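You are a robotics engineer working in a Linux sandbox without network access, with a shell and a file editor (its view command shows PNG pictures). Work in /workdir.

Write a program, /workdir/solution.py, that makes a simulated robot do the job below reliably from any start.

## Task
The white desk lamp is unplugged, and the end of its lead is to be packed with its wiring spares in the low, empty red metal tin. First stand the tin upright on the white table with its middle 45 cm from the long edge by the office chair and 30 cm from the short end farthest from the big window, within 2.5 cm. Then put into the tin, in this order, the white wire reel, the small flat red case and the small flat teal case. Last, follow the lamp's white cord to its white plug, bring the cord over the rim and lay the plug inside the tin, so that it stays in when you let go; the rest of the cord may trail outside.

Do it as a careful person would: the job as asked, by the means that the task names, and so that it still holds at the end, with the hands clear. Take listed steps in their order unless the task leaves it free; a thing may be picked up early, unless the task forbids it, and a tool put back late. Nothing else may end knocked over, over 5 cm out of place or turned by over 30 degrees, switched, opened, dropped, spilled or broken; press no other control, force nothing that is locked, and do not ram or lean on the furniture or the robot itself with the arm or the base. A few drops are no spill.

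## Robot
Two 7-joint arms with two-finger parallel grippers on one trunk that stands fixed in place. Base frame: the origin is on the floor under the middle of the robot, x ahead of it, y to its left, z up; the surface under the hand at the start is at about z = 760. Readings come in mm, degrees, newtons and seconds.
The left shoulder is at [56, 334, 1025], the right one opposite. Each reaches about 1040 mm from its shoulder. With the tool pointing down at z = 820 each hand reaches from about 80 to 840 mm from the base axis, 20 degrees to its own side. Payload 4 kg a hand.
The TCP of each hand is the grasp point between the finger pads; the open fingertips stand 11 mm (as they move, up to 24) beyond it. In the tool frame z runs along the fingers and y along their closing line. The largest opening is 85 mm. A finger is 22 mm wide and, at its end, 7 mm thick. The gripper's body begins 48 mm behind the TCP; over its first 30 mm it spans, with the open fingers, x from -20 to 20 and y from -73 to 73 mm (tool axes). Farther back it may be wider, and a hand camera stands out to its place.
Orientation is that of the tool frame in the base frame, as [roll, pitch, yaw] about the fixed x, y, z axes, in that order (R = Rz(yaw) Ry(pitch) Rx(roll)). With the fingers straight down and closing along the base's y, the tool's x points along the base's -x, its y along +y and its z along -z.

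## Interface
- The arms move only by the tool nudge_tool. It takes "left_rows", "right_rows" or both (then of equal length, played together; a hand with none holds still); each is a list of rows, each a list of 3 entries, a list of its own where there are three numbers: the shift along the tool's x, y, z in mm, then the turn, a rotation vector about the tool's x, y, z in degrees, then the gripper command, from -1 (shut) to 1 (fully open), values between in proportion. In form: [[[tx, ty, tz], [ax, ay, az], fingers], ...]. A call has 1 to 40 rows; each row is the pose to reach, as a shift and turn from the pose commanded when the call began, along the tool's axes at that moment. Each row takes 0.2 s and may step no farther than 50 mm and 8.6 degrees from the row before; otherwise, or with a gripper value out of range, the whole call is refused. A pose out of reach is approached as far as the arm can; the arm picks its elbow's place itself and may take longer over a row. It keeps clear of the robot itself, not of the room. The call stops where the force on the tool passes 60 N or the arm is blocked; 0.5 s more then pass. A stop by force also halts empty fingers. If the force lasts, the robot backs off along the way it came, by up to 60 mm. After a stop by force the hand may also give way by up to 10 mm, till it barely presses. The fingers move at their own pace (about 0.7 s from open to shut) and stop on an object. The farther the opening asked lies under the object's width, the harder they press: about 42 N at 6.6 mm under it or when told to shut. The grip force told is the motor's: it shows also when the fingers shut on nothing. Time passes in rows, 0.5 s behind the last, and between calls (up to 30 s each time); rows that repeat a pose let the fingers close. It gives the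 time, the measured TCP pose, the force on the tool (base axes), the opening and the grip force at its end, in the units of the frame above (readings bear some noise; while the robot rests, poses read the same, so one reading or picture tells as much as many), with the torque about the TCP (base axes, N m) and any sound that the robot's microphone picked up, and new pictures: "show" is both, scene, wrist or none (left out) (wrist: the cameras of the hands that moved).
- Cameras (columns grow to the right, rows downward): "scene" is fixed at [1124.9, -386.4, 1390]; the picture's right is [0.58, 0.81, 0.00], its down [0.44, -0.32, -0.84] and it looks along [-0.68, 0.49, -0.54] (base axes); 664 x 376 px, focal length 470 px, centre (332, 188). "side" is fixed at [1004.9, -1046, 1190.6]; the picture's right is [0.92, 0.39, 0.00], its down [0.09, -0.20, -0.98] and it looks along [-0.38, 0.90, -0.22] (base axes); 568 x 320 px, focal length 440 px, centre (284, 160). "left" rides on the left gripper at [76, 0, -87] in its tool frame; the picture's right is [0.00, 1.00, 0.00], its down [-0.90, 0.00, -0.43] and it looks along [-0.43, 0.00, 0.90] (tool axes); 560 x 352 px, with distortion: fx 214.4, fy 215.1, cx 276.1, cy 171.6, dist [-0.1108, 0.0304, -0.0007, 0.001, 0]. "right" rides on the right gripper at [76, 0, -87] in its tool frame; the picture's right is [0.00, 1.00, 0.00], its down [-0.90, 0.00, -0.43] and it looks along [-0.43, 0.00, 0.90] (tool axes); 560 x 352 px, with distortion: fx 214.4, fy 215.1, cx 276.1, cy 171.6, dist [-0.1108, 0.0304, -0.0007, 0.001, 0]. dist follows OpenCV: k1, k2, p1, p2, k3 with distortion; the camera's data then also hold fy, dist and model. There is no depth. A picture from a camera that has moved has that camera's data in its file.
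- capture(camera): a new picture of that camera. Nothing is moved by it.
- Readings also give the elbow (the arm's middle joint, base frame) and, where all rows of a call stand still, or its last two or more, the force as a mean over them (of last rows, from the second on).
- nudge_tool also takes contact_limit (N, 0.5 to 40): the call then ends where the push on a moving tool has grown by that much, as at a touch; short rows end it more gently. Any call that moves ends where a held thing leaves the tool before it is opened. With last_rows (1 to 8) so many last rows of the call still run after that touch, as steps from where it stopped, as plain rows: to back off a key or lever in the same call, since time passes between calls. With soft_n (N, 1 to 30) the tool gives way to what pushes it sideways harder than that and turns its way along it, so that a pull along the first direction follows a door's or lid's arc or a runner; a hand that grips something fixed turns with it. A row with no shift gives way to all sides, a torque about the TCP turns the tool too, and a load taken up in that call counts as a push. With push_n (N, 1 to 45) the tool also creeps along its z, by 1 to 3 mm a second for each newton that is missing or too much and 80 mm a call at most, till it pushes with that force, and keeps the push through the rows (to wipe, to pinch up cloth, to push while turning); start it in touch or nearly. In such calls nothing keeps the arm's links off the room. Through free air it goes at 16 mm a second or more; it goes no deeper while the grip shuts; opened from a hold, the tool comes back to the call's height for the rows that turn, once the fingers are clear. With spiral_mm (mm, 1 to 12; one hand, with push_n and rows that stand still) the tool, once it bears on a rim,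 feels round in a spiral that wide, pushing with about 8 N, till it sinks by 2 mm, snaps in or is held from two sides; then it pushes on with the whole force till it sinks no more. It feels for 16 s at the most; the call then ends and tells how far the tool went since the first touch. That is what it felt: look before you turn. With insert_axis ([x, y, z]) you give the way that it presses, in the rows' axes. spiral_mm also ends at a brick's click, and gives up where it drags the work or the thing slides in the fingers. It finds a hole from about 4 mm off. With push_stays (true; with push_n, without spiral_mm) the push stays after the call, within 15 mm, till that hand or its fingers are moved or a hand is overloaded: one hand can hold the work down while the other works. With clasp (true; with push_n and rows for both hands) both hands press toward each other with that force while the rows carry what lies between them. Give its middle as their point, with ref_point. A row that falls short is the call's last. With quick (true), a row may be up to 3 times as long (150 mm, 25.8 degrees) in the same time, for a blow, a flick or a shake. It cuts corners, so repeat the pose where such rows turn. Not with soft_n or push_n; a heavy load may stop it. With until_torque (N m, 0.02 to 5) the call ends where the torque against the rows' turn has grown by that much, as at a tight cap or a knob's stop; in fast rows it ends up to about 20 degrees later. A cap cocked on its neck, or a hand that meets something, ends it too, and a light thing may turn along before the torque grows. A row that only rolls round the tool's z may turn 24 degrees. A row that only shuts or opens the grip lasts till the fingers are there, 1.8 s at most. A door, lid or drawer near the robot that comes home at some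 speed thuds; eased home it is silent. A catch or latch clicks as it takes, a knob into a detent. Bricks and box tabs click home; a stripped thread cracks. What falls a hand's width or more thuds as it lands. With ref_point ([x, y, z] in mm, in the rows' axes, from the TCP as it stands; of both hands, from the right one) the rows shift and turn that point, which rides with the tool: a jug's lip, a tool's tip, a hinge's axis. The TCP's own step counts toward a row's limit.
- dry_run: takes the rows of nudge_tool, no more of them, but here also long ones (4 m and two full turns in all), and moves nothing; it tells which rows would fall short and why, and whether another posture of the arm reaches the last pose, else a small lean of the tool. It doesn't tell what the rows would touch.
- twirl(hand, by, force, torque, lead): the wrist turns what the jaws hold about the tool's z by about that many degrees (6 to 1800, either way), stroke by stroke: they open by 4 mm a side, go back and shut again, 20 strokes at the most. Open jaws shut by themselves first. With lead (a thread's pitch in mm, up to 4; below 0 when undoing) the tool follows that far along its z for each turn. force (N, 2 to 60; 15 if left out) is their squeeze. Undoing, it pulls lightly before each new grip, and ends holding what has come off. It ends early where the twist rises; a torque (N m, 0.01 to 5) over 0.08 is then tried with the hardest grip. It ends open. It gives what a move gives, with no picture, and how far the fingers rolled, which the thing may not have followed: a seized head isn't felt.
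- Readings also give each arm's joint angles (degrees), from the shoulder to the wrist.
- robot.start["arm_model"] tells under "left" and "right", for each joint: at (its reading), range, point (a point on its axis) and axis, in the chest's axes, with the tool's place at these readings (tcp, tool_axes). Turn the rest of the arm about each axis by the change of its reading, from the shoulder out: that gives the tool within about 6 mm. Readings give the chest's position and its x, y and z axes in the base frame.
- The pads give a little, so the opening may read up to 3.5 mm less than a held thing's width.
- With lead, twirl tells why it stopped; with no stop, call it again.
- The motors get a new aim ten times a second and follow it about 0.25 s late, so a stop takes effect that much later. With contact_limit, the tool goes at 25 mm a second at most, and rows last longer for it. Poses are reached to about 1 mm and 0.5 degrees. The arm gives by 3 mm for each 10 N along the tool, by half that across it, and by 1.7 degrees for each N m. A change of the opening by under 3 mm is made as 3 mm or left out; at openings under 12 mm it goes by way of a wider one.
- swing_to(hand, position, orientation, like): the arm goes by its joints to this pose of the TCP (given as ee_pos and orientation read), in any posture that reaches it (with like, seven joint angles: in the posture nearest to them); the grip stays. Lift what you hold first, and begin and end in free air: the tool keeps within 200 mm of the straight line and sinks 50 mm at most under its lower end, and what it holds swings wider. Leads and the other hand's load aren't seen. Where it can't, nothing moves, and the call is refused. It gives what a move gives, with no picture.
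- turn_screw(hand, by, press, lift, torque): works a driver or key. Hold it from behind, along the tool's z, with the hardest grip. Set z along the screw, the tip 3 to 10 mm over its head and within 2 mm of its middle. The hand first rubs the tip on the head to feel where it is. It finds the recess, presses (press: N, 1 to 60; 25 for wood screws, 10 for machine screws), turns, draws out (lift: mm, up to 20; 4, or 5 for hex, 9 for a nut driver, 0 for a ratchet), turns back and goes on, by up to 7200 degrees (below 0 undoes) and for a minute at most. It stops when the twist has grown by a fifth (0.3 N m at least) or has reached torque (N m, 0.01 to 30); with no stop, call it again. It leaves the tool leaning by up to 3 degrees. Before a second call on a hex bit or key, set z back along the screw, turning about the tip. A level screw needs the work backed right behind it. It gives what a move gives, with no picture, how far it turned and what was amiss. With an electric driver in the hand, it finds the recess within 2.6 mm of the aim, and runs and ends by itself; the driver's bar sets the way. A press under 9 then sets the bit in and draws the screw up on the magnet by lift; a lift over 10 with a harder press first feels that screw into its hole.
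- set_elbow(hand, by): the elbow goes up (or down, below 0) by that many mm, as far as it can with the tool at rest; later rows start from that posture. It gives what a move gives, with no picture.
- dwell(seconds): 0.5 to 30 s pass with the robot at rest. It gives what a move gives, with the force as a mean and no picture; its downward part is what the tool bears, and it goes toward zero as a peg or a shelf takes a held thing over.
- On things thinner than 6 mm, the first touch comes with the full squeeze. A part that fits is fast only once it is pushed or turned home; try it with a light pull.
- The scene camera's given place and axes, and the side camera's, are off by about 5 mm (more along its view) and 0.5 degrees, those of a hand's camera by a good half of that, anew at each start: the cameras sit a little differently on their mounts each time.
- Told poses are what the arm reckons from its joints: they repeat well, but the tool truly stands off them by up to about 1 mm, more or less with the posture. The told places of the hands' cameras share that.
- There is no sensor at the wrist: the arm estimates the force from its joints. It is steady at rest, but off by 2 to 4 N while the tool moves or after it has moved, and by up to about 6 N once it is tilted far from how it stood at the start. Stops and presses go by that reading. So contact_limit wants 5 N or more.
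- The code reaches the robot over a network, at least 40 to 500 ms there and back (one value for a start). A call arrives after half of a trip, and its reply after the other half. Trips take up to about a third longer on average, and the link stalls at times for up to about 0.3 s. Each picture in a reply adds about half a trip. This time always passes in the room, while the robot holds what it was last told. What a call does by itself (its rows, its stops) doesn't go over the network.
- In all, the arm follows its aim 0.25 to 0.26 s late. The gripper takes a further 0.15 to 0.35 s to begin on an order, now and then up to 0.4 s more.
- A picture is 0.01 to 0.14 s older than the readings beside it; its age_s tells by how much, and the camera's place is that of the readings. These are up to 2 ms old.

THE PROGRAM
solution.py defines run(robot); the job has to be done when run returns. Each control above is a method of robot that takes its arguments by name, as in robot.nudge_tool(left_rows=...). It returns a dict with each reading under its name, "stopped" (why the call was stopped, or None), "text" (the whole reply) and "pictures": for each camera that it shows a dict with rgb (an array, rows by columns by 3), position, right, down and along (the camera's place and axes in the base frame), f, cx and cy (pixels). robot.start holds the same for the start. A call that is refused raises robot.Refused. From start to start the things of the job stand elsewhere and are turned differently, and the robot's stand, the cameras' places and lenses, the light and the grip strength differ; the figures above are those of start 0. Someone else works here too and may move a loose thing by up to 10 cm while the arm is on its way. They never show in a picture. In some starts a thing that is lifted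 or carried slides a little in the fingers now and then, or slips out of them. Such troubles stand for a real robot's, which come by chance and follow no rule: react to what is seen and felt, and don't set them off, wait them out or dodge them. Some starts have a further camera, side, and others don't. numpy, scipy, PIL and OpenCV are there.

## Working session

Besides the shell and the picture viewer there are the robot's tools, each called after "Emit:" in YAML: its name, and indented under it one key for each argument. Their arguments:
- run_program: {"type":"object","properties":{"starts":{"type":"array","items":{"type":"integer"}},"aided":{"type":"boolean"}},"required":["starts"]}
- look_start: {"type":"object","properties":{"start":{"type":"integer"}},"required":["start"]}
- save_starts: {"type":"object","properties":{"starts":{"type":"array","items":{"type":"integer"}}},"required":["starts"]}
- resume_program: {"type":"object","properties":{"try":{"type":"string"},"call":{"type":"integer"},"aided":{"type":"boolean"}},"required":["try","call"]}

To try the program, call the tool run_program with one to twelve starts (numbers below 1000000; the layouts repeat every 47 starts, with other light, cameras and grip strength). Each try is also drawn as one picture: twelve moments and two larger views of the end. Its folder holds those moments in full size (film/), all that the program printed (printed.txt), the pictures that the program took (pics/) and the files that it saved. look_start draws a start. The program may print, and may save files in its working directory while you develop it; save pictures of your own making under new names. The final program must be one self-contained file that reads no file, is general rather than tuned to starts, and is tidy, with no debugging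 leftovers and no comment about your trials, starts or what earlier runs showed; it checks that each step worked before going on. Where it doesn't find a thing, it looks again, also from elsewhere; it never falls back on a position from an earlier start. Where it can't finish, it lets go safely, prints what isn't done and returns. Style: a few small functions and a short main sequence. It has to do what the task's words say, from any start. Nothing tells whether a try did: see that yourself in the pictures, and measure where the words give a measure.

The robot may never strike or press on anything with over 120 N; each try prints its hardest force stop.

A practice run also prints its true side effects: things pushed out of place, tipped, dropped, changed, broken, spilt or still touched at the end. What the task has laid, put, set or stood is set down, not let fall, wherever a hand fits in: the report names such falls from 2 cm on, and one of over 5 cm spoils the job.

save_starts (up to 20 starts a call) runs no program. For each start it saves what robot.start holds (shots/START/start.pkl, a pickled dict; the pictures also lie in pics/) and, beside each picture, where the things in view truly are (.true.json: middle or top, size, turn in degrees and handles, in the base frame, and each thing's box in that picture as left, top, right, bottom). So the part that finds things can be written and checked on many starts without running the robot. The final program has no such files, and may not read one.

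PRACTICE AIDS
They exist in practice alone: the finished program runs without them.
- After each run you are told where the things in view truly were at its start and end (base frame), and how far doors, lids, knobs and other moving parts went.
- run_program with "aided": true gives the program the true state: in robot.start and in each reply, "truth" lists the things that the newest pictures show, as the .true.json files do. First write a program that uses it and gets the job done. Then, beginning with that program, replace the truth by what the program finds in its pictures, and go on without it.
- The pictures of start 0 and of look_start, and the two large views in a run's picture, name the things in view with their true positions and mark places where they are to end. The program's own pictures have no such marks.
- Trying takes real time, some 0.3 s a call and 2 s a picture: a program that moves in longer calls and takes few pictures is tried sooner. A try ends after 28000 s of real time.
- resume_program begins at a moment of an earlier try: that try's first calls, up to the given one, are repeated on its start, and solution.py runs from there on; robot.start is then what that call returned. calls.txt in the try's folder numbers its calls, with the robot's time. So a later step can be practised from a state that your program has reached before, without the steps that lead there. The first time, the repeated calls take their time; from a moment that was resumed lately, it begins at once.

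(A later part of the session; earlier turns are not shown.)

```bash
cd /workdir; cat src/a_head.py src/b_view.py src/c_things.py
```

```text
"""Stand the red tin at its place, pack the reel and the two cases into it and lay the lamp's plug in."""
from collections import Counter, namedtuple
from copy import copy
from functools import partial
from itertools import product

import cv2
import numpy as np
from scipy import ndimage
from scipy.spatial.transform import Rotation

TABLE = 760.0
UP = np.array([0.0, 0.0, 1.0])
SHOULDER = {"left": np.array([58.0, 334.0, 1025.0]), "right": np.array([58.0, -334.0, 1025.0])}
CAMERA = np.array([76.0, 0.0, -87.0])
Pose = namedtuple("Pose", "p R")


class Trouble(Exception):
    """A step went wrong; looking again and trying anew may mend it."""


# ---------------------------------------------------------------- geometry

def unit(v):
    return v / (np.linalg.norm(v, axis=-1, keepdims=True) + 1e-9)


def turn(axes, *angles):
    """The rotation by the angles about the axes; arrays of angles give arrays of rotations."""
    angles = np.stack(np.broadcast_arrays(*angles), -1)
    return Rotation.from_euler(axes, angles.reshape(-1, len(axes)), degrees=True).as_matrix().reshape(*angles.shape[:-1], 3, 3)


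def wrap(angle):
    return (angle + 180) % 360 - 180


def heading_of(v):
    return np.degrees(np.arctan2(v[..., 1], v[..., 0]))


def apart(a, b):
    return float(np.hypot(a[0] - b[0], a[1] - b[1]))


def attitude(heading, tilt, lean=0.0):
    """The tool pointing down, tilted towards the heading and leant sideways, its camera ahead."""
    return turn("ZXY", heading, lean, 180 - tilt) @ turn("z", 180)


def compose(a, b):
    return Pose(a.p + (a.R @ b.p[..., None])[..., 0], a.R @ b.R)


def inverse(a):
    return Pose(-a.R.T @ a.p, a.R.T)


def shifted(pose, by):
    return Pose(pose.p + by, pose.R)


def backed(pose, by):
    """The tool's pose drawn back along its fingers."""
    return shifted(pose, -by * pose.R[..., 2])


def upright(place, yaw):
    return Pose(np.array(place, float), turn("z", yaw))


def batch(poses):
    """Many poses as one, with arrays for its parts."""
    return Pose(*map(np.array, zip(*poses)))


def angle_between(a, b):
    return np.degrees(np.arccos(np.clip(((a.R * b.R).sum((-1, -2)) - 1) / 2, -1, 1)))


def between(a, b, step, angle):
    """Poses on the straight way from a to b, the last one being b."""
    spin = Rotation.from_matrix(a.R.T @ b.R).as_rotvec()
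    count = int(max(np.linalg.norm(b.p - a.p) / step, np.degrees(np.linalg.norm(spin)) / angle)) + 1
    shares = np.arange(1, count + 1) / count
    turns = Rotation.from_rotvec(shares[:, None] * spin).as_matrix()
    return [Pose(a.p + (b.p - a.p) * s, a.R @ R) for s, R in zip(shares, turns)]


def path(start, goals, step, angle):
    poses = [start]
    for goal in goals:
        poses += between(poses[-1], goal, step, angle)
    return poses[1:]

# ---------------------------------------------------------------- pictures

class View:
    """A hand camera's picture, as maps of brightness, red and teal in which the hand itself is blanked."""

    def __init__(self, picture, tool, opening, offset=np.zeros(3)):
        self.picture, self.tool = picture, tool
        self.eye = np.array(picture["position"]) + tool.R @ offset
        self.axes = np.array([picture["right"], picture["down"], picture["along"]])
        self.focal = np.array([picture["f"], picture.get("fy", picture["f"])])
        self.centre = np.array([picture["cx"], picture["cy"]])
        rgb = cv2.GaussianBlur(picture["rgb"].astype(np.float32), (0, 0), 0.7) + 8
        pale = rgb[(rgb.min(2) > 0.72 * rgb.max(2)) & (rgb.min(2) > 90) & (rgb.max(2) < 250)]
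        tint = np.median(pale / pale.mean(1, keepdims=True), axis=0) if len(pale) else np.float32([1, 1, 1])
        red, green, blue = np.log(rgb / tint).transpose(2, 0, 1)
        self.hidden = self.hand_pixels(opening)
        self.grey = np.minimum(np.minimum(red, green), blue)
        self.maps = {"grey": self.grey, "red": np.clip(red - np.maximum(green, blue) - np.abs(green - blue) / 2, 0, 0.7),
                     "teal": np.clip(np.minimum(green, blue) - red, 0, 0.5)}
        self.maps["pale"] = np.where(self.maps["red"] + self.maps["teal"] < 0.25, self.grey, np.float32(np.nan))
        self.hide(self.hidden)

    def hide(self, pixels):
        self.hidden = self.hidden | pixels
        self.maps = {name: np.where(self.hidden, np.float32(np.nan), image) for name, image in self.maps.items()}

    def without(self, tone, points):
        """A map in which the body spanned by the points is blanked."""
        image = self.maps[tone].copy()
        cv2.fillConvexPoly(image, self.hull(points), np.nan)
        return image

    def hull(self, points):
        return cv2.convexHull(np.clip(self.project(points), -3000, 3000).astype(np.int32))

    def bend(self, x, y):
        k1, k2, p1, p2, k3 = self.picture["dist"]
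        r = x * x + y * y
        gain = 1 + r * (k1 + r * (k2 + r * k3))
        return x * gain + 2 * p1 * x * y + p2 * (r + 2 * x * x), y * gain + 2 * p2 * x * y + p1 * (r + 2 * y * y)

    def project(self, points):
        local = (points - self.eye) @ self.axes.T
        depth = np.maximum(local[..., 2], 1.0)
        return np.stack(self.bend(local[..., 0] / depth, local[..., 1] / depth), -1) * self.focal + self.centre

    def on_plane(self, pixels, height):
        """Where the pixels' rays meet a level plane (behind the camera for rays that rise)."""
        seen = (pixels - self.centre) / self.focal
        true = seen
        for _ in range(20):
            true = true + seen - np.stack(self.bend(true[..., 0], true[..., 1]), -1)
        rays = true @ self.axes[:2] + self.axes[2]
        return self.eye + rays * (height - self.eye[2]) / rays[..., 2:]

    def hand_pixels(self, opening):
        tip, half = fingertip(opening), opening / 2
        pad = [(x, half + y, tip + z) for x in (-12.5, 12.5) for y, z in [(-1.5, 1.5), (9, 1.5), (12, -18), (12, -40), (-1.5, -40)]]
        link = [(x, y, z) for x in (-16, 18) for y, z in [(half - 5, tip - 43), (half + 26, tip - 46), (62, -76), (8, -76)]]
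        palm = [(x, y, z) for x in (-30, 28) for y in (-30, 30) for z in (-58, -76)]
        mask = np.zeros(self.picture["rgb"].shape[:2], np.uint8)
        for part, jaw in product((pad, link, palm), (-1, 1)):
            cv2.fillConvexPoly(mask, self.hull(self.tool.p + np.array(part) * [1, jaw, 1] @ self.tool.R.T), 1)
        return mask > 0

    def millimetres(self, point):
        """The size of a pixel at a point."""
        return np.linalg.norm(point - self.eye) / self.focal[0]


def sample(image, pixels):
    """The image's values at the pixels; NaN outside it."""
    flat = np.clip(pixels.reshape(-1, 2), -9, 9999).astype(np.float32)
    grid = np.pad(flat, [(0, -len(flat) % 1024), (0, 0)]).reshape(-1, 1024, 2)
    values = cv2.remap(image, grid, None, cv2.INTER_LINEAR, borderValue=np.nan)
    return values.ravel()[:len(flat)].reshape(pixels.shape[:-1])


def contrast(view, image, points, normals, gap):
    """By how much the image is higher just inside the edge points than just outside."""
    return sample(image, view.project(points - gap * normals)) - sample(image, view.project(points + gap * normals))


def refine(score, C, R, spread, shifts, spins, rounds=9, keep=1):
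    """Improve a batch of poses by random steps that shrink; gives the best ones first."""
    random = np.random.default_rng(0)
    for size in np.geomspace(spread, 0.5, rounds):
        steps = size * random.random((len(C), 24, 1)) * (np.arange(24) > 0)[:, None]
        moves = steps * random.normal(size=(len(C), 24, len(shifts))) @ shifts
        twists = 0.05 * steps * random.normal(size=(len(C), 24, len(spins))) @ spins
        C = (C[:, None] + moves).reshape(-1, 3)
        R = Rotation.from_rotvec(twists.reshape(-1, 3)).as_matrix() @ np.repeat(R, 24, axis=0)
        scores = score(C, R, size).reshape(-1, 24)
        order = np.argsort(-scores.max(1))[:max(keep, int(0.7 * len(scores)))]
        best = order * 24 + scores.argmax(1)[order]
        C, R, scores = C[best], R[best], scores.ravel()[best]
    return C, R, scores


# ---------------------------------------------------------------- finding the tin, the reel and the cases

def circle(radius, height, count, sense=1.0):
    """Edge points and their outward normals, as rows of six."""
    angles = np.linspace(0, 2 * np.pi, count, endpoint=False)
    out = np.c_[np.cos(angles), np.sin(angles), 0 * angles]
    return np.c_[radius * out + height * UP, sense * out]


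def line(start, end, normal, count):
    return np.c_[np.linspace(start, end, count), np.tile(normal, (count, 1))]


CASE_EDGES = np.concatenate(
    [line((17.5, -21, 7), (17.5, 21, 7), (1, 0, 0), 10), line((-3.2, -18, 14), (-3.2, 18, 14), (-1, 0, 0), 8)]
    + [line((-1, 23.4 * side, 7), (15, 23.4 * side, 7), (0, side, 0), 5) for side in (-1, 1)]
    + [line((-14, 20 * side, 14), (-6, 20 * side, 14), (0, -side, 0), 3) for side in (-1, 1)]
    + [line((-14, 23.6 * side, 7), (-6, 23.6 * side, 7), (0, side, 0), 3) for side in (-1, 1)])

Kind = namedtuple("Kind", "tone spot edges half rounding width sure")
KINDS = {
    "tin": Kind("red", (42, 64, 80, 1), circle(49.5, 60, 48), (50, 50, 30), 50, 6, 0.6),
    "reel": Kind("pale", (6, 11, 21, -1), np.r_[circle(7.3, 20, 20, -1), circle(23.8, 20, 24)], (24, 24, 10), 24, 48, 0.8),
    "red case": Kind("red", (12, 34, 42, 1), CASE_EDGES, (19, 25, 7), 2, 50, 0.63),
    "teal case": Kind("teal", (12, 34, 42, 1), CASE_EDGES, (19, 25, 7), 2, 50, 0.56),
    "plug": Kind("grey", None, None, (22, 22, 22), 10, 36, 1.35),
}
SPARES = ("reel", "red case", "teal case")


def spots(view, image, spot, height, table, area, count):
    """The places on the table where a disc stands out most from the ring round it."""
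    u, v = np.meshgrid(np.arange(-40, area[0] + 40, 2.0), np.arange(-40, area[1] + 40, 2.0))
    points = table.p + np.stack([u, v, 0 * u + height], -1) @ table.R.T
    plan = sample(image, view.project(points))
    behind = (view.eye + (points - view.eye) * (view.eye[2] - TABLE) / (view.eye[2] - TABLE - height) - table.p) @ table.R
    known = np.isfinite(plan) & (behind[..., :2].min(-1) > 4)
    disc, inner, outer, sense = spot
    radius = 2 * np.hypot(*np.mgrid[-(outer // 2):outer // 2 + 1, -(outer // 2):outer // 2 + 1])
    means = []
    for part in (radius <= disc, (radius >= inner) & (radius <= outer)):
        kernel = np.float32(part / part.sum())
        share = cv2.filter2D(np.float32(known), -1, kernel, borderType=cv2.BORDER_CONSTANT)
        total = cv2.filter2D(np.where(known, plan, np.float32(0)), -1, kernel, borderType=cv2.BORDER_CONSTANT)
        means.append(np.where(share > 0.4, total / np.maximum(share, 0.4), np.nan))
    response = np.nan_to_num(sense * (means[0] - means[1])) * (u > 0) * (v > 0) * (u < area[0]) * (v < area[1])
    peaks = (response == ndimage.maximum_filter(response, 15)) & (response > 0.03)
    return points[peaks][np.argsort(-response[peaks])[:count]] - height * UP


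def edge_score(view, image, edges):
    def score(C, R, size):
        points = C[:, None] + edges[:, :3] @ R.transpose(0, 2, 1)
        normals = edges[:, 3:] @ R.transpose(0, 2, 1)
        steps = contrast(view, image, points, normals, max(size, 1.3 * view.millimetres(C[0])))
        marks = np.sign(steps) * np.log1p(np.abs(steps) / 0.06) / 2
        return np.nansum(marks, 1) / np.maximum(np.isfinite(marks).sum(1), 0.6 * len(edges))
    return score


def fit(view, image, name, places, spread=6.0):
    """The pose near one of the places in which the thing's edges suit the picture best, and how well."""
    yaws = range(0, 360, 30) if "case" in name else [0]
    C = np.repeat(places, len(yaws), axis=0)
    R = np.array([turn("z", yaw) for yaw in yaws] * len(places))
    if "case" in name:
        C = C - 6 * R[:, :, 0]
    C, R, scores = refine(edge_score(view, image, KINDS[name].edges), C, R, spread, np.eye(3)[:2], UP[None], keep=3)
    return Pose(C[0], R[0] if "case" in name else np.eye(3)), scores[0]


def camera_offset(view, opening):
    """How far the hand's camera truly sits from its told place (tool axes), judged by the outline of the fingertips."""
    tip, half = fingertip(opening) - 1, opening / 2 + 0.7
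    edges = np.concatenate([line((11, half + 1, tip), (11, half + 6, tip), (0, 0, 1), 4),
                            line((8, half, tip), (-6, half, tip), (0, -1, 0), 4),
                            line((-11, half, tip - 3), (-11, half, tip - 30), (-1, 0, 0), 4),
                            line((11, half + 7, tip - 2), (11, half + 7, tip - 12), (0, 1, 0), 4)])
    edges = np.r_[edges, edges * [1, -1, 1, 1, -1, 1]]

    def score(C, R, size):
        points = C[:, None] + edges[:, :3] @ view.tool.R.T
        steps = contrast(view, -view.grey, points, edges[:, 3:] @ view.tool.R.T, max(size, 0.8))
        return np.sqrt(np.clip(np.nan_to_num(steps), 0, 0.8)).mean(1)

    C = view.tool.p + np.array(list(product(np.arange(-8, 8.1, 1.6), repeat=3)))
    C = C[np.argsort(-score(C, None, 1.2))[:12]]
    C, _, scores = refine(score, C, np.tile(np.eye(3), (12, 1, 1)), 1.2, np.eye(3), np.zeros((1, 3)))
    return (view.tool.p - C[0]) @ view.tool.R, scores[0]
```

```bash
cd /workdir; cat src/c_zplug.py src/d_arm.py src/e_room.py
```

```text
# ---------------------------------------------------------------- finding the plug

PLUG_HALF, PLUG_BEVEL = np.array([19.8, 17.7, 12.0]), 5.5
PLUG_BALLS = np.array([(*(corner * (PLUG_HALF - PLUG_BEVEL)), PLUG_BEVEL) for corner in np.array(list(product((-1, 1), repeat=3)))]
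                      + [(0, 9.5, -29, 2), (0, -9.5, -29, 2), (30, 0, 2.5, 4), (45, 0, 2.5, 2)])


def cordless(view, place):
    """The brightness map with bright lines as thin as the cord wiped out."""
    size = 2 * int(4 / view.millimetres(place) + 0.5) + 1
    image = cv2.morphologyEx(view.grey, cv2.MORPH_OPEN, cv2.getStructuringElement(cv2.MORPH_ELLIPSE, (size, size)))
    return np.where(view.hidden, np.float32(np.nan), cv2.GaussianBlur(image, (0, 0), 0.6))


def box_outline(C, R, eye):
    """The six straight edges that bound the plug's body as seen from the eye: middles, half lengths, normals, shares."""
    sight, axes, core = unit(C - eye)[:, None], R.transpose(0, 2, 1), PLUG_HALF - PLUG_BEVEL
    normals = unit(np.cross(axes, sight))
    normals = np.concatenate([normals, -normals], 1)
    middles = C[:, None] + (np.sign(np.round(normals @ R, 4)) * core) @ axes + PLUG_BEVEL * normals
    reach = np.tile(axes * core[:, None], (1, 2, 1))
    lengths = np.linalg.norm(np.cross(reach, sight), axis=-1)
    return middles, reach, normals, lengths / lengths.sum(1, keepdims=True)


def edge_marks(view, image, middles, reach, normals, gap, count, darker):
    """How clearly straight edges show, a brighter inside counting for more than a darker one."""
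    def mark(step):
        return np.log1p(np.minimum(np.abs(step), 0.25) / 0.03) * np.where(step.T > 0, 1, darker).T

    centre = view.project(middles)
    along, across = view.project(middles + reach) - centre, view.project(middles + gap * normals) - centre
    pixels = centre[:, :, None] + along[:, :, None] * np.linspace(-0.9, 0.9, count)[:, None]
    steps = np.nan_to_num(sample(image, pixels - across[:, :, None]) - sample(image, pixels + across[:, :, None]))
    return (mark(steps).mean(2) + mark(steps.mean(2))) / 2


def pin_marks(view, C, R, gap):
    """How clearly the two pins show as thin lines, where the plug's body doesn't hide them."""
    points = np.array(list(product([0], (-9.5, 9.5), (-18, -23, -28))))
    eye = ((view.eye - C)[:, None] @ R)
    through = points + eye * (-PLUG_HALF[2] - points[:, 2:]) / np.maximum(eye[..., 2:], 1)
    shown = np.clip((np.abs(through) - PLUG_HALF)[..., :2].max(-1) / 3, 0, 1)
    middles, across = C[:, None] + points @ R.transpose(0, 2, 1), (3 + gap) * unit(np.cross(R[:, :, 2], C - view.eye))[:, None]
    left, middle, right = (sample(view.maps["grey"], view.project(middles + side * across)) for side in (-1, 0, 1))
    ridge = np.maximum(np.minimum(left, right) - middle, 0.5 * (middle - np.maximum(left, right)))
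    return (np.nan_to_num(np.log1p(np.clip(ridge, 0, 0.2) / 0.03) - 0.4) * shown).mean(1)


def sleeve_marks(view, C, R, gap):
    """How clearly the cord's sleeve shows: bright against the table, but also shaded in front of the plug."""
    sight, sleeve = unit(C - view.eye), R[:, :, 0]
    away, normals = (sleeve * sight).sum(1), unit(np.cross(sleeve, sight))[:, None] * [[1], [-1]]
    middles = (C + 28 * sleeve + 2.5 * R[:, :, 2])[:, None] + 4.4 * normals
    darker = np.where(away < -0.7, 0.7, -0.3)
    marks = edge_marks(view, view.maps["grey"], middles, 5 * sleeve[:, None], normals, gap, 3, darker)
    return ((marks.mean(1) + marks.min(1)) / 2 - 0.4) * np.clip(2.2 * (0.75 - away), 0, 1)


def plug_score(views, place):
    """A score for poses of the plug (x towards its cord, pins along -z), by its outline, sleeve and pins."""
    bodies = [cordless(view, place) for view in views]

    def score(C, R, size):
        total = 0
        for view, body in zip(views, bodies):
            gap = 1.3 * view.millimetres(place) * max(1, size / 1.5)
            middles, reach, normals, shares = box_outline(C, R, view.eye)
            outline = (edge_marks(view, body, middles, reach, normals, gap, 5, 0.5) * shares).sum(1)
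            total = total + outline + 0.22 * sleeve_marks(view, C, R, gap) + 0.4 * pin_marks(view, C, R, gap)
        return total / len(views)
    return score


def plug_middle(plugs):
    """The middle of the whole plug, its pins included."""
    return plugs.p - 9.5 * plugs.R[..., 2]


def plug_foot(C, R):
    """The height of the plug's lowest point over the table."""
    return (C[:, 2:] + R[:, 2] @ PLUG_BALLS[:, :3].T - PLUG_BALLS[:, 3]).min(1) - TABLE


def resting(C, R):
    """A bonus for poses in which the plug can lie on the table, most likely on its pins."""
    foot = plug_foot(C, R)
    askew = 0.3 * np.minimum(np.abs(R[:, 2, 1]), 0.25) + 0.12 * (R[:, 2, 2] < -0.2) + np.maximum(-R[:, 2, 0] - 0.55, 0)
    return 0.08 - 0.03 * np.maximum(-foot - 2, 0) - 0.015 * np.maximum(foot - 2, 0) - askew


def fit_plug(views, place, bonus=resting):
    """The pose of the plug near the place, and how well it suits the pictures."""
    looks, random, on_table = plug_score(views, place), np.random.default_rng(0), bonus is resting

    def score(C, R, size):
        return looks(C, R, size) + bonus(C, R)

    angles = random.uniform(-1, 1, (8000, 3)) * [180, 50, 120]
    angles[:4000 * on_table, 2] = 0
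    R = Rotation.from_euler("ZYX", angles, degrees=True).as_matrix()
    C = place + 8 * random.normal(size=(8000, 3))
    C[:, 2] -= on_table * plug_foot(C, R)
    best = np.argsort(-score(C, R, 4.5))[:200]
    C, R, _ = refine(score, C[best], R[best], 4, np.eye(3), np.eye(3), 10, 12)
    C, R = np.repeat(C[:8], 8, 0), (R[:8, None] @ Rotation.create_group("D4").as_matrix()).reshape(-1, 3, 3)
    C, R, scores = refine(score, C, R, 2, np.eye(3), np.eye(3), 12, 24)
    return Pose(C[0], R[0]), scores[0]


def spot_plug(views, places, count):
    """The likeliest plugs round the given places on the table, as (pose, score), the best one first."""
    C = np.repeat(places + 28 * UP, 4, axis=0)
    R = np.tile([turn("z", yaw) for yaw in (0, 22, 45, 67)], (len(places), 1, 1))
    found = []
    for view in views:
        middles, reach, normals, shares = box_outline(C, R, view.eye)
        marks = edge_marks(view, cordless(view, places.mean(0)), middles, reach, normals, 5.0, 3, 0.25)
        scores = (np.sqrt(marks) * shares).sum(1)
        for _ in range(count):
            place = C[scores.argmax()]
            scores = np.where(np.linalg.norm(C - place, axis=1) < 35, -1, scores)
            showing = [other for other in views if np.isfinite(sample(other.maps["grey"], other.project(place)))]
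            if showing and all(apart(place, pose.p) > 20 for pose, _ in found):
                found.append(fit_plug(showing, place))
    return sorted(found, key=lambda plug: -plug[1])


def whitened(view, tin):
    """The view with its brightness in shares of the table's round the tin, so that only white things show edges."""
    level = np.nanmedian(sample(view.maps["grey"], view.project(tin.p + circle(75, 0, 40)[:, :3])))
    view = copy(view)
    view.grey = np.float32(0.3 * np.clip(np.exp(view.grey - level), 0.2, 1.3))
    view.maps = {"grey": view.grey}
    view.hide(view.hidden)
    return view


def fit_plug_at_tin(views, tin):
    """The pose of the plug in or on the tin, or None; its whole body has to be white, as a case's label is too."""
    def bonus(C, R):
        points = C[:, None] + inside @ R.transpose(0, 2, 1)
        white = [np.clip(np.nan_to_num(sample(view.grey, view.project(points)) - 0.15) / 0.06, 0, 1) for view in views]
        return np.mean(white, axis=(0, 2)) - 1 + 0.1 * R[:, 2, 2]

    views, inside = [whitened(view, tin) for view in views], np.array(list(product((-13, 0, 13), (-11, 0, 11), (-5, 7))))
    fits = [fit_plug(views, tin.p + tin.R @ place, bonus) for place in [(-22, 0, 52), (-10, 0, 70), (20, 0, 70)]]
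    pose, score = max(fits, key=lambda found: found[1])
    note("   plug in tin", (pose.p - 9.5 * pose.R[:, 2] - tin.p) @ tin.R, "body", (pose.p - tin.p) @ tin.R, "cord", pose.R[:, 0] @ tin.R, "top", pose.R[:, 2] @ tin.R, score * 100)
    return pose if score > 1.1 else None


def plug_distance(plug, points):
    """Signed distance of points from the plug's body."""
    q = np.abs((points - plug.p) @ plug.R) - PLUG_HALF + PLUG_BEVEL
    return np.linalg.norm(np.maximum(q, 0), axis=-1) - PLUG_BEVEL


def cord_marks(view, points, along):
    """By how much a line that runs this way through the points is brighter than both its sides."""
    def brightness(aside):
        return np.mean([sample(view.maps["grey"], view.project(points + aside + on * along)) for on in (-3, 0, 3)], 0)

    across = unit(np.cross(along, points - view.eye))
    left, right = (np.fmin(brightness(3.2 * side * across), brightness(4.6 * side * across)) for side in (-1, 1))
    return brightness(0) - np.maximum(left, right)


def cord_points(views, plug):
    """Points round the plug, 3 mm apart, that look like its cord in all the views."""
    points = np.random.default_rng(0).uniform([-85, -85, TABLE - plug.p[2]], [85, 85, 100], (250000, 3)) + plug.p
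    points = points[plug_distance(plug, points) > 5]
    for view in views:
        pixels, white = view.project(points), sample(view.grey, view.project(plug.p))
        ridges = sample(cv2.dilate(view.grey - cordless(view, plug.p), None), pixels)
        points = points[(ridges > 0.02) & (sample(view.grey, pixels) > white - 0.45)]
    ways = unit(np.array(list(product((-1.0, 0.0, 1.0), repeat=3))[:13]))
    marks = np.nan_to_num([np.min([cord_marks(view, points, way) for view in views], 0) for way in ways])
    return 3 * np.unique(np.round(points[marks.max(0) > 0.03] / 3), axis=0)

# ---------------------------------------------------------------- the hand's shape and the room it needs

def fingertip(opening):
    """How far the fingertips stand beyond the TCP."""
    return np.sqrt(57.5 ** 2 - (opening / 2 - 5.7) ** 2) - 33.1


def hand_balls(opening):
    """Balls (x, y, z, radius in the tool frame) that fill the fingers, the gripper, its camera and the wrist."""
    tip, half = fingertip(opening), opening / 2
    finger = [(half + out, tip - back, r) for out, back, r in
              [(3.5, 3.5, 3.5), (3.5, 12, 3.5), (4, 21, 4), (5, 30, 5), (9, 39, 6), (17, 45, 7), (25, 51, 7)]]
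    finger += [((half + 85) / 2, (tip - 126) / 2, 8), (60, -78, 10)]
    balls = [(side * max(11 - r, 8 * (r > 5)), jaw * y, z, r) for y, z, r in finger for jaw in (-1, 1) for side in (-1, 1)]
    balls += [(0, 0, z, r) for z, r in [(-105, 40), (-140, 44), (-180, 47), (-225, 47), (-270, 47), (-310, 52)]]
    balls += [(0, 20, -70, 21), (0, -20, -70, 21), (82, 0, -100, 28), (-48, 0, -125, 28),
              (55, 20, -180, 35), (55, -20, -180, 35)]
    return np.array(balls, float)


Block = namedtuple("Block", "pose half rounding hollow", defaults=[False])


def distance_to(block, points):
    """Signed distance of points from an upright block with rounded corners; a hollow one is only its wall."""
    x, y, z = np.moveaxis(np.abs((points - block.pose.p) @ block.pose.R) - block.half, -1, 0)
    x, y = x + block.rounding, y + block.rounding
    side = np.hypot(np.maximum(x, 0), np.maximum(y, 0)) + np.minimum(np.maximum(x, y), 0) - block.rounding
    if block.hollow:
        side = np.abs(side + 2.5) - 2.5
    return np.hypot(np.maximum(side, 0), np.maximum(z, 0)) + np.minimum(np.maximum(side, z), 0)


def clearance(poses, balls, blocks):
    """For each pose, the least gap (up to 30 mm) between the balls and the blocks, and that to the table."""
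    points = poses.p[:, None] + balls[:, :3] @ poses.R.transpose(0, 2, 1)
    gaps = np.full(len(points), 30.0)
    for block in blocks:
        near = np.minimum(distance_to(block, backed(poses, 80).p), distance_to(block, backed(poses, 260).p)) < 165
        gaps[near] = np.minimum(gaps[near], (distance_to(block, points[near]) - balls[:, 3]).min(1))
    return gaps, (points[..., 2] - balls[:, 3]).min(1) - TABLE


# ---------------------------------------------------------------- one arm

class Arm:
    def __init__(self, robot, side):
        self.robot, self.side, self.reading = robot, side, robot.start
        self.home = Pose(np.array([430.0, 260.0, 1080.0] if side == "left" else [340.0, -440.0, 1100.0]), attitude(0, 15))
        self.asked, self.load = 85.0, None
        self.offset, self.trust = np.zeros(3), 0.5

    @property
    def pose(self):
        return Pose(np.array(self.reading[self.side + "_ee_pos"]), turn("xyz", *self.reading[self.side + "_orientation"]))

    @property
    def opening(self):
        return self.reading[self.side + "_grip_width"]

    def bearing(self, point):
        return heading_of(point - SHOULDER[self.side])

    def twist(self, poses):
        return abs(wrap(heading_of(poses.R[..., 0]) - self.bearing(poses.p)))

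    def wrist(self, poses):
        """The way from the shoulder to the wrist."""
        return backed(poses, 309.5).p - SHOULDER[self.side]

    def reaches(self, poses):
        far = np.linalg.norm(self.wrist(poses), axis=-1)
        return (far > 275) & (far < 727) & (self.twist(poses) < 140)

    def straightness(self, poses):
        """From 0 to 1, how near the hand comes to lining up with the forearm, where the wrist may flip over."""
        wrist = self.wrist(poses)
        far, tool = np.linalg.norm(wrist, axis=-1), poses.R[..., 2]
        droop = np.arccos(np.clip((far ** 2 + 314 ** 2 - 421 ** 2) / (628 * far), -1, 1)) - np.arcsin(wrist[..., 2] / far)
        ahead = (tool * unit(wrist * [1, 1, 0])).sum(-1)
        return np.clip((20 - np.degrees(np.arctan2(-tool[..., 2], ahead) - droop)) / 20, 0, 1)

    @property
    def wound(self):
        """Whether the wrist's joints stand so far round that they may run into their stops."""
        return abs(self.reading[self.side + "_joint angles"][4]) > 95

    def view(self, picture):
        """The picture as a view; with the jaws wide open it also serves to check the camera's mount."""
        if self.opening > 84:
            offset, trust = camera_offset(View(picture, self.pose, self.opening), self.opening)
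            if trust > self.trust:
                self.offset, self.trust = offset, trust
        return View(picture, self.pose, self.opening, self.offset)

    def look(self):
        return self.view(self.robot.capture(camera=self.side)["pictures"][self.side])

    def play(self, poses, **options):
        start = inverse(self.pose)
        fingers = float(np.clip(self.asked / 42.5 - 1, -1, 1))
        steps = [compose(start, pose) for pose in poses]
        rows = [[s.p.tolist(), Rotation.from_matrix(s.R).as_rotvec(degrees=True).tolist(), fingers] for s in steps]
        self.reading = self.robot.nudge_tool(**{self.side + "_rows": rows}, show="none", **options)
        if self.load and (self.opening < self.load.least or "left the tool" in (self.reading["stopped"] or "")):
            name, self.load = self.load.name, None
            raise Trouble(f"the {name} left the fingers")
        return self.reading["stopped"]

    def follow(self, goals, step, **options):
        poses = path(self.pose, goals, step, 7.0)
        for first in range(0, len(poses), 40):
            stopped = self.play(poses[first:first + 40], **options)
            if stopped:
                return stopped
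        return None

    def move(self, *goals, step=36.0):
        """Go through the poses on straight lines."""
        stopped = self.follow(goals, step)
        if stopped:
            raise Trouble(f"the {self.side} arm was stopped: {stopped}")

    def feel(self, *goals, limit=7.0):
        """Go slowly and stop at a touch; gives the way that is left, a degree of turn counting as a millimetre."""
        self.follow(goals, 5.0, contact_limit=limit)
        return np.linalg.norm(goals[-1].p - self.pose.p) + max(angle_between(goals[-1], self.pose) - 3, 0)

    def grip(self, opening):
        self.asked, self.load = opening, None
        self.play([self.pose] * 2)
        return self.opening

    def raise_elbow(self):
        """Bring the elbow back up where it has swung out sideways."""
        if abs(self.reading[self.side + "_joint angles"][2]) > 40 and self.reading[self.side + "_elbow"][2] < 1300:
            self.reading = self.robot.set_elbow(hand=self.side, by=250)

    def swing_home(self):
        """Take up the usual posture: elbow up, camera ahead."""
        turn_in = self.bearing(self.home.p) * (1 if self.side == "right" else -1)
        self.reading = self.robot.swing_to(
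            hand=self.side, position=self.home.p.tolist(), like=[turn_in, 10, 0, 90, 0, 60, 0],
            orientation=Rotation.from_matrix(self.home.R).as_euler("xyz", degrees=True).tolist())

# ---------------------------------------------------------------- the table and what stands on it

# In the table's frame x runs along the edge by the chair and y along the short end, from their common corner.
GOAL = np.array([300.0, 450.0, 0.0])
WORK_AREA = (800, 680)
LOOKOUTS = [(230, 230, 72, 450), (470, 170, 68, 420), (270, 500, 68, 380), (100, 100, 78, 330), (100, 400, 72, 330),
            (620, 120, 62, 300), (520, 380, 60, 330), (300, 60, 72, 300)]  # x, y, how steeply and from how far
CORD_LOOKOUTS = [(240, 760, 62, 330), (320, 430, 68, 360), (130, 470, 70, 330)]
CORD_ROOT, CORD_LENGTH = np.array([480.0, 760.0, 0.0]), 560.0
FURNISHING = {  # middle, half sizes, turn, rounding
    "lamp head": ((500, 570, 298), (192, 24, 14), 0, 0), "lamp arm": ((500, 650, 370), (25, 75, 70), 0, 0),
    "lamp post": ((515, 700, 215), (30, 18, 215), 0, 0), "lamp foot": ((530, 685, 10), (62, 67, 12), 0, 0),
    "speaker": ((106, 912, 54), (40, 40, 54), 10, 10), "spool": ((599, 100, 23), (18, 18, 23), 0, 18),
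    "pot": ((660, 880, 95), (165, 125, 97), 0, 30), "stapler": ((720, 700, 20), (100, 60, 20), 0, 0),
    "canvas": ((400, 925, 95), (95, 60, 97), 0, 0), "tall canvas": ((320, 960, 140), (80, 22, 140), 0, 0),
    "wall": ((400, 1100, 240), (900, 110, 600), 0, 0), "cart": ((-200, 800, -60), (180, 250, 200), 0, 0),
    "mat": ((900, 405, -20), (252, 146, 20), 0, 0),
}


def table_edges(view):
    """Points in the table's plane where a plain, pale surface ends, with the directions into that surface."""
    rgb = cv2.GaussianBlur(view.picture["rgb"], (0, 0), 1).astype(np.float32)
    low, high = rgb.min(2), rgb.max(2)
    slope = np.stack([cv2.Sobel(low, cv2.CV_32F, 1, 0), cv2.Sobel(low, cv2.CV_32F, 0, 1)], -1)
    free = ~ndimage.binary_dilation(view.hidden, iterations=12)
    plain = free & (high - low < 0.22 * high) & (low > 0.55 * np.percentile(low[free], 90)) & (np.linalg.norm(slope, axis=-1) < 32)
    rows, columns = np.nonzero(free & (cv2.Canny(np.int16(slope[..., 0]), np.int16(slope[..., 1]), 40, 80, L2gradient=True) > 0))
    pixels, inward = np.c_[columns, rows], unit(slope[rows, columns])
    points, further, inside = (view.on_plane(pixels + step, TABLE) for step in (0, inward[:, ::-1] * [-1, 1], inward))
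    normals = unit(np.cross(further - points, UP))
    normals *= np.sign(((inside - points) * normals).sum(1, keepdims=True))
    good = np.all([sample(np.float32(plain), pixels + step * inward) > 0.5 for step in (6, 10, 14)], axis=0)
    good &= ((points - view.eye) @ view.axes[2] > 0) & (np.linalg.norm(points - view.eye, axis=1) < 1000)
    return np.c_[points, normals][good]


def find_table(views):
    """The table's frame, from the two edges that meet at the corner before the robot; None if they don't show."""
    edges = np.concatenate([table_edges(view) for view in views])

    def strongest_line(inward):
        offsets = edges[edges[:, 3:] @ inward > 0.95, :3] @ inward
        votes = ndimage.gaussian_filter1d(np.histogram(offsets, 800, (-200, 600))[0].astype(float), 3)
        return votes.max(), votes.argmax() - 199.5

    frames = [turn("z", yaw) for yaw in np.arange(-75, -15, 0.2)]
    lines = np.array([[strongest_line(R[:, axis]) for axis in (0, 1)] for R in frames])
    best = lines[:, :, 0].prod(1).argmax()
    return Pose(frames[best] @ [*lines[best, :, 1], TABLE], frames[best]) if lines[best, :, 0].min() > 2 else None
```

```bash
cd /workdir; cat src/f_bench.py src/g_handle.py
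```

```text
# ---------------------------------------------------------------- what is known, and getting about

Load = namedtuple("Load", "name pose least")


def block_of(name, pose):
    kind = KINDS[name]
    middle = [*pose.p[:2], pose.p[2] if name == "plug" else pose.p[2] + kind.half[2]]
    return Block(upright(middle, heading_of(pose.R[:, 0])), np.array(kind.half), kind.rounding)


def room(arm, poses, opening, blocks):
    """The gap round the hand at each pose; far below zero where the arm can't take the pose."""
    gaps, able = np.full(len(poses.p), -100.0), arm.reaches(poses)
    sideways, below = clearance(Pose(poses.p[able], poses.R[able]), hand_balls(opening), blocks)
    gaps[able] = np.where(below > 0, sideways, -100)
    return gaps


class Bench:
    """The arms, the table, where the things on it were last seen and which ones are in the tin."""

    def __init__(self, robot):
        self.left, self.right = Arm(robot, "left"), Arm(robot, "right")
        self.views = [arm.view(robot.start["pictures"][arm.side]) for arm in (self.left, self.right)]
        self.table, self.surveyed = None, False
        self.things, self.packed, self.cord = {}, [], np.zeros((0, 3))
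        self.layings = self.mendings = 0

    def spot(self, x, y, z=0.0):
        return self.table.p + self.table.R @ [x, y, z]

    @property
    def goal(self):
        return self.spot(*GOAL)

    def lead(self, plugs):
        """How much cord it takes from the lamp to the plug's sleeve."""
        return np.linalg.norm(plugs.p + 45 * plugs.R[..., 0] - self.spot(*CORD_ROOT), axis=-1)

    def blocks(self, but=()):
        fixed = [Block(compose(self.table, upright(middle, yaw)), np.array(half), rounding)
                 for middle, half, yaw, rounding in FURNISHING.values()]
        return fixed + [block_of(name, pose) for name, pose in self.things.items() if name not in but]

    def travel(self, arm, goal):
        """Go to the pose by the shortest way that leaves room: straight, over the things or drawn back."""
        def turning_points(pose):
            back = unit((SHOULDER[arm.side] - pose.p) * [1, 1, 0])
            return [shifted(pose, max(TABLE + height - pose.p[2], 0) * UP + far * back)
                    for height, far in [(0, 0), (90, 0), (140, 0), (90, 120), (180, 120), (200, 240)]]

        def lead(poses):
            return self.lead(compose(poses, arm.load.pose)) if arm.load and arm.load.name == "plug" else 0

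        def cost(way):
            poses = batch(path(start, way, 30, 10))
            gaps, below = clearance(poses, balls, blocks)
            pull = np.maximum(lead(poses) - max(lead(start), lead(goal), 380), 0)
            squeeze = np.maximum(30 - np.minimum(gaps, below + 10), 0) ** 2 / 30
            return (1 + 8 * ~arm.reaches(poses) + 3 * arm.straightness(poses) + squeeze + pull).sum()

        start, balls, blocks = arm.pose, hand_balls(max(arm.asked, arm.opening)), self.blocks()
        if arm.load:
            body = block_of(arm.load.name, upright((0, 0, 0), 0))
            corners = body.pose.p + (body.half - body.half[2]) * list(product((-1, 1), (-1, 1), [0]))
            balls = np.r_[balls, np.c_[arm.load.pose.p + corners @ arm.load.pose.R.T, [body.half[2]] * 4]]
        ways = []
        for first, last in product(turning_points(start), turning_points(goal)):
            middle = (first.p + last.p) / 2
            ways += [[first, last, goal], [first, Pose(middle, attitude(arm.bearing(middle), 25)), last, goal]]
        way = min(ways, key=cost)
        for pose in [pose for pose in way if np.linalg.norm(pose.p - start.p) * np.linalg.norm(pose.p - goal.p) > 1] + [goal]:
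            arm.move(pose)
            arm.raise_elbow()

    def unwind(self, arm):
        if arm.wound:
            self.travel(arm, arm.home)
            arm.swing_home()

    def look_at(self, point, down, far, aside=0.0):
        """The left hand's view of the point from about that steeply above, that far off and that much from the side.

        From afar the point is in the picture's middle; from close by it may be off it, to spare the wrist."""
        arm, close = self.left, far < 250
        changes = np.array(list(product((0, -10, 10, -20, 20, -35, 35, -50, 50), (0, -8, 8, -16, 16, -24, -32), (0, 30, 60, 100),
                                        (0, 0.5, 1) if close else [0], range(0, 61, 10) if close else [0])))
        swing, dip, further, straighten, lower = changes.T
        swing, slope = aside + swing, down + dip
        eyes = point - (far + further)[:, None] * turn("ZY", arm.bearing(point) + swing, slope)[..., 0]
        R = attitude(arm.bearing(point) + swing * (1 - straighten), 115.5 - slope - lower)
        poses = Pose(eyes - R @ CAMERA, R)
        up, across, ahead = (unit(point - eyes)[:, None] @ R @ turn("y", -25.5))[:, 0].T
        askance = np.maximum(np.maximum(np.abs(across) / 0.75, np.abs(up - 0.22 * ahead) / 0.3) - ahead, 0)
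        blocks = [block for block in self.blocks() if distance_to(block, point) > 15]
        free = np.min([distance_to(block, np.linspace(point, eyes, 20)).min(0) for block in blocks], axis=0)
        costs = np.abs(changes) @ [1, 1.2, 0.25, 2, 0.1] + 300 * askance + 2 * np.maximum(28 - free, 0)
        costs += 10 * np.maximum(25 - room(arm, poses, 85, self.blocks()), 0) + 30 * close * arm.straightness(poses)
        arm.asked = arm.asked if arm.load else 85
        self.travel(arm, Pose(poses.p[costs.argmin()], poses.R[costs.argmin()]))
        return arm.look()

    def image_for(self, view, name):
        tone = KINDS[name].tone
        if name == "tin" or "tin" not in self.things:
            return view.maps[tone]
        return view.without(tone, self.things["tin"].p + np.r_[circle(55, 60, 16), circle(46, 0, 16)][:, :3])

    def notice(self, view, name):
        """Look for the thing all over the table in the view, and note its pose if it is there."""
        kind, image = KINDS[name], self.image_for(view, name)
        places = spots(view, image, kind.spot, 2 * kind.half[2], self.table, WORK_AREA, 8 if name == "reel" else 3)
        pose, score = fit(view, image, name, places) if len(places) else (None, 0)
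        if score > kind.sure:
            self.things[name] = pose
        return score > kind.sure

    def confirm(self, view, name, within):
        """Check that the thing still lies as it was last seen, and note its pose more exactly."""
        def unmoved(pose, limit):
            return apart(pose.p, before.p) < limit and not ("case" in name and angle_between(before, pose) > 20)

        before = self.things.pop(name)
        pose, score = fit(view, self.image_for(view, name), name, before.p[None], 4.0)
        if score > 0.8 * KINDS[name].sure and unmoved(pose, min(within, 12)):
            self.things[name] = pose
        elif not (self.notice(view, name) and unmoved(self.things[name], within)):
            raise Trouble(f"the {name} isn't as it was last seen")

    def search(self, names):
        """Look over the table from one place after another till all the things are found; gives the views."""
        views = []
        for x, y, down, far in LOOKOUTS:
            missing = [name for name in names if name not in self.things]
            if not missing:
                break
            views.append(self.look_at(self.spot(x, y), down, far))
            for name in missing:
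                self.notice(views[-1], name)
        return views

    def where(self, name):
        if name not in self.things:
            find_plug(self) if name == "plug" else self.search([name])
        if name not in self.things:
            raise Trouble(f"the {name} is not to be seen")
        return self.things[name]


# ---------------------------------------------------------------- choosing a grip, taking and setting down

# Both poses are the tool's in the thing's frame: as the jaws come round it, and once they have squared it.
Grip = namedtuple("Grip", "entry hold opening width cost")
Plan = namedtuple("Plan", "arm grip target mark")


def fingers_at(tip, R, width):
    return backed(Pose(np.array(tip, float), R), fingertip(width))


def tin_grips(opening, height):
    """The tin is taken by its wall, on the hand's right or left, the fingertips reaching down to that height."""
    for heading, tilt, side in product(range(0, 360, 15), (15, 22, 30, 38), (-1, 1)):
        tip = (0, (41 + height / 9) * side, height)
        hold = compose(upright((0, 0, 0), heading), fingers_at(tip, attitude(0, tilt, -9 * side), 2))
        yield Grip(hold, hold, opening, 6, 0)


def spare_grips(name, tilts, either_way=False):
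    """The reel is taken from any side, a case by its ends or, if either way will do, also by its sides."""
    headings = range(0, 360, 15) if name == "reel" else range(0, 360, 90 if either_way else 180)
    for heading, tilt, play in product(headings, tilts, (22, 12)):
        width = 38 if "case" in name and heading % 180 else KINDS[name].width
        ahead = min(tilt / 4 - (6 if name == "reel" else 10), 0)
        tip = (ahead, 0, 13 if name == "reel" else max(6.5, 2.5 + 11 * np.sin(np.radians(tilt))))
        hold = compose(upright((0, 0, 0), heading), fingers_at(tip, attitude(0, tilt), width))
        yield Grip(hold, hold, width + play, width, 12 - play / 2)


def ease(arm, poses, opening, blocks):
    """How well the hand can come to the poses: by the room round it, an easy wrist and a steep tool, camera on top."""
    gaps = np.minimum(room(arm, poses, opening, blocks), room(arm, backed(poses, 50), opening, blocks))
    rise, lean, pitch = np.degrees(np.arcsin(0.999 * poses.R[:, 2].T))
    strain = arm.twist(poses) / 30 + 3 * arm.straightness(poses) + (90 + pitch) / 8 + np.maximum(pitch + 40, 0) / 2
    strain += np.abs(lean) / 5 + np.maximum(-10 - rise, 0) / 2
    return np.where(gaps > -2, np.minimum(gaps, 15) - strain, -np.inf)


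def plan_move(bench, name, grips, targets, arms, blocks=None):
    """The best arm, grip and target (from pairs of a pose and its cost), or None if none will do.

    The hand has to keep clear of the other things, or of the blocks given for the thing's place and for the target."""
    thing, grips, picks = bench.where(name), list(grips), []
    here, there = blocks or [bench.blocks([name])] * 2
    for arm, opening in product(arms, {grip.opening for grip in grips} if targets else []):
        alike = [grip for grip in grips if grip.opening == opening]
        marks = ease(arm, compose(thing, batch(grip.entry for grip in alike)), opening, here)
        picks += [(mark - grip.cost - 6 * (arm is bench.right), arm, grip) for mark, grip in zip(marks, alike) if mark > -np.inf]
    plan, tried = None, set()
    places, costs = (batch(pose for pose, _ in targets), np.array([cost for _, cost in targets])) if picks else (None, None)
    for mark, arm, grip in sorted(picks, key=lambda pick: -pick[0]):
        if (arm, id(grip.hold)) in tried or (plan and mark + 15 - costs.min() < plan.mark):
            continue
        tried.add((arm, id(grip.hold)))
        marks = mark + ease(arm, compose(places, grip.hold), grip.width + 10, there) - costs
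        if marks.max() > (plan.mark if plan else -np.inf):
            plan = Plan(arm, grip, targets[marks.argmax()][0], marks.max())
    return plan


def take(bench, name, plan):
    """Grip the thing and lift it, looking at it again before and after the fingers come round it."""
    arm, grip = plan.arm, plan.grip
    check = confirm_plug if name == "plug" else Bench.confirm
    arm.asked = 85
    bench.unwind(arm)
    bench.travel(arm, backed(compose(bench.things[name], grip.entry), 65))
    check(bench, arm.look(), name, 20)
    entry = compose(bench.things[name], grip.entry)
    arm.grip(grip.opening)
    arm.move(backed(entry, 42))
    if arm.feel(entry) > 5:
        raise Trouble(f"the fingers met something at the {name}")
    if name != "plug":
        bench.confirm(arm.look(), name, 7)
    else: arm.look()
    width = arm.grip(0)
    if not (width > 2.5 if name == "plug" else abs(width - grip.width) < 5):
        arm.grip(grip.opening)
        raise Trouble(f"the grip on the {name} is {width:.0f} mm wide")
    del bench.things[name]
    arm.load = Load(name, inverse(grip.hold), width / 2 if name == "tin" else width / 3)
    arm.move(shifted(arm.pose, 30 * UP), step=10)


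def let_go(arm, play):
    arm.grip(arm.opening + play)
    arm.move(backed(arm.pose, 55), step=10)


def set_down(bench, arm, target):
    """Lower the held thing till the table bears it, and let go."""
    name, pose = arm.load.name, compose(target, inverse(arm.load.pose))
    bench.travel(arm, shifted(pose, 25 * UP))
    arm.feel(shifted(pose, -5 * UP))
    let_go(arm, 18)
    bench.things[name] = target


def free_spots(bench, name):
    """Poses on the near part of the table, clear of the other things and the goal, that suit the left hand."""
    others = [pose.p for other, pose in bench.things.items() if other != name] + [bench.goal]
    places = [bench.spot(x, y) for x, y in product(range(90, 400, 60), range(90, 340, 60))]
    gaps = [min(apart(place, other) for other in others) for place in places]
    return [(upright(place, bench.left.bearing(place) + flip), max(170 - gap, 0) / 10 + apart(place, bench.spot(200, 200)) / 50)
            for place, gap in zip(places, gaps) if gap > 115 for flip in (0, 180)]


def fetch_near(bench, name):
    """Bring a spare, with either hand, to where the left hand can take it well."""
    grips = spare_grips(name, (5, 15, 25, 35, 45), either_way=True)
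    plan = plan_move(bench, name, grips, free_spots(bench, name), [bench.left, bench.right])
    if plan is None:
        raise Trouble(f"no hand can get at the {name}")
    if plan.arm is bench.right:
        bench.travel(bench.left, bench.left.home)
    take(bench, name, plan)
    set_down(bench, plan.arm, plan.target)
    if plan.arm is bench.right:
        bench.travel(bench.right, bench.right.home)


def tin_frame(bench):
    """The tin's place, with x towards the wall by which the spares are stacked."""
    return upright(bench.where("tin").p, bench.left.bearing(bench.goal) - 35)


def check_tin(bench):
    """Look into the tin from above and note where it stands; gives the view."""
    view = bench.look_at(bench.where("tin").p + 40 * UP, 80, 220)
    bench.confirm(view, "tin", 45)
    return view
```

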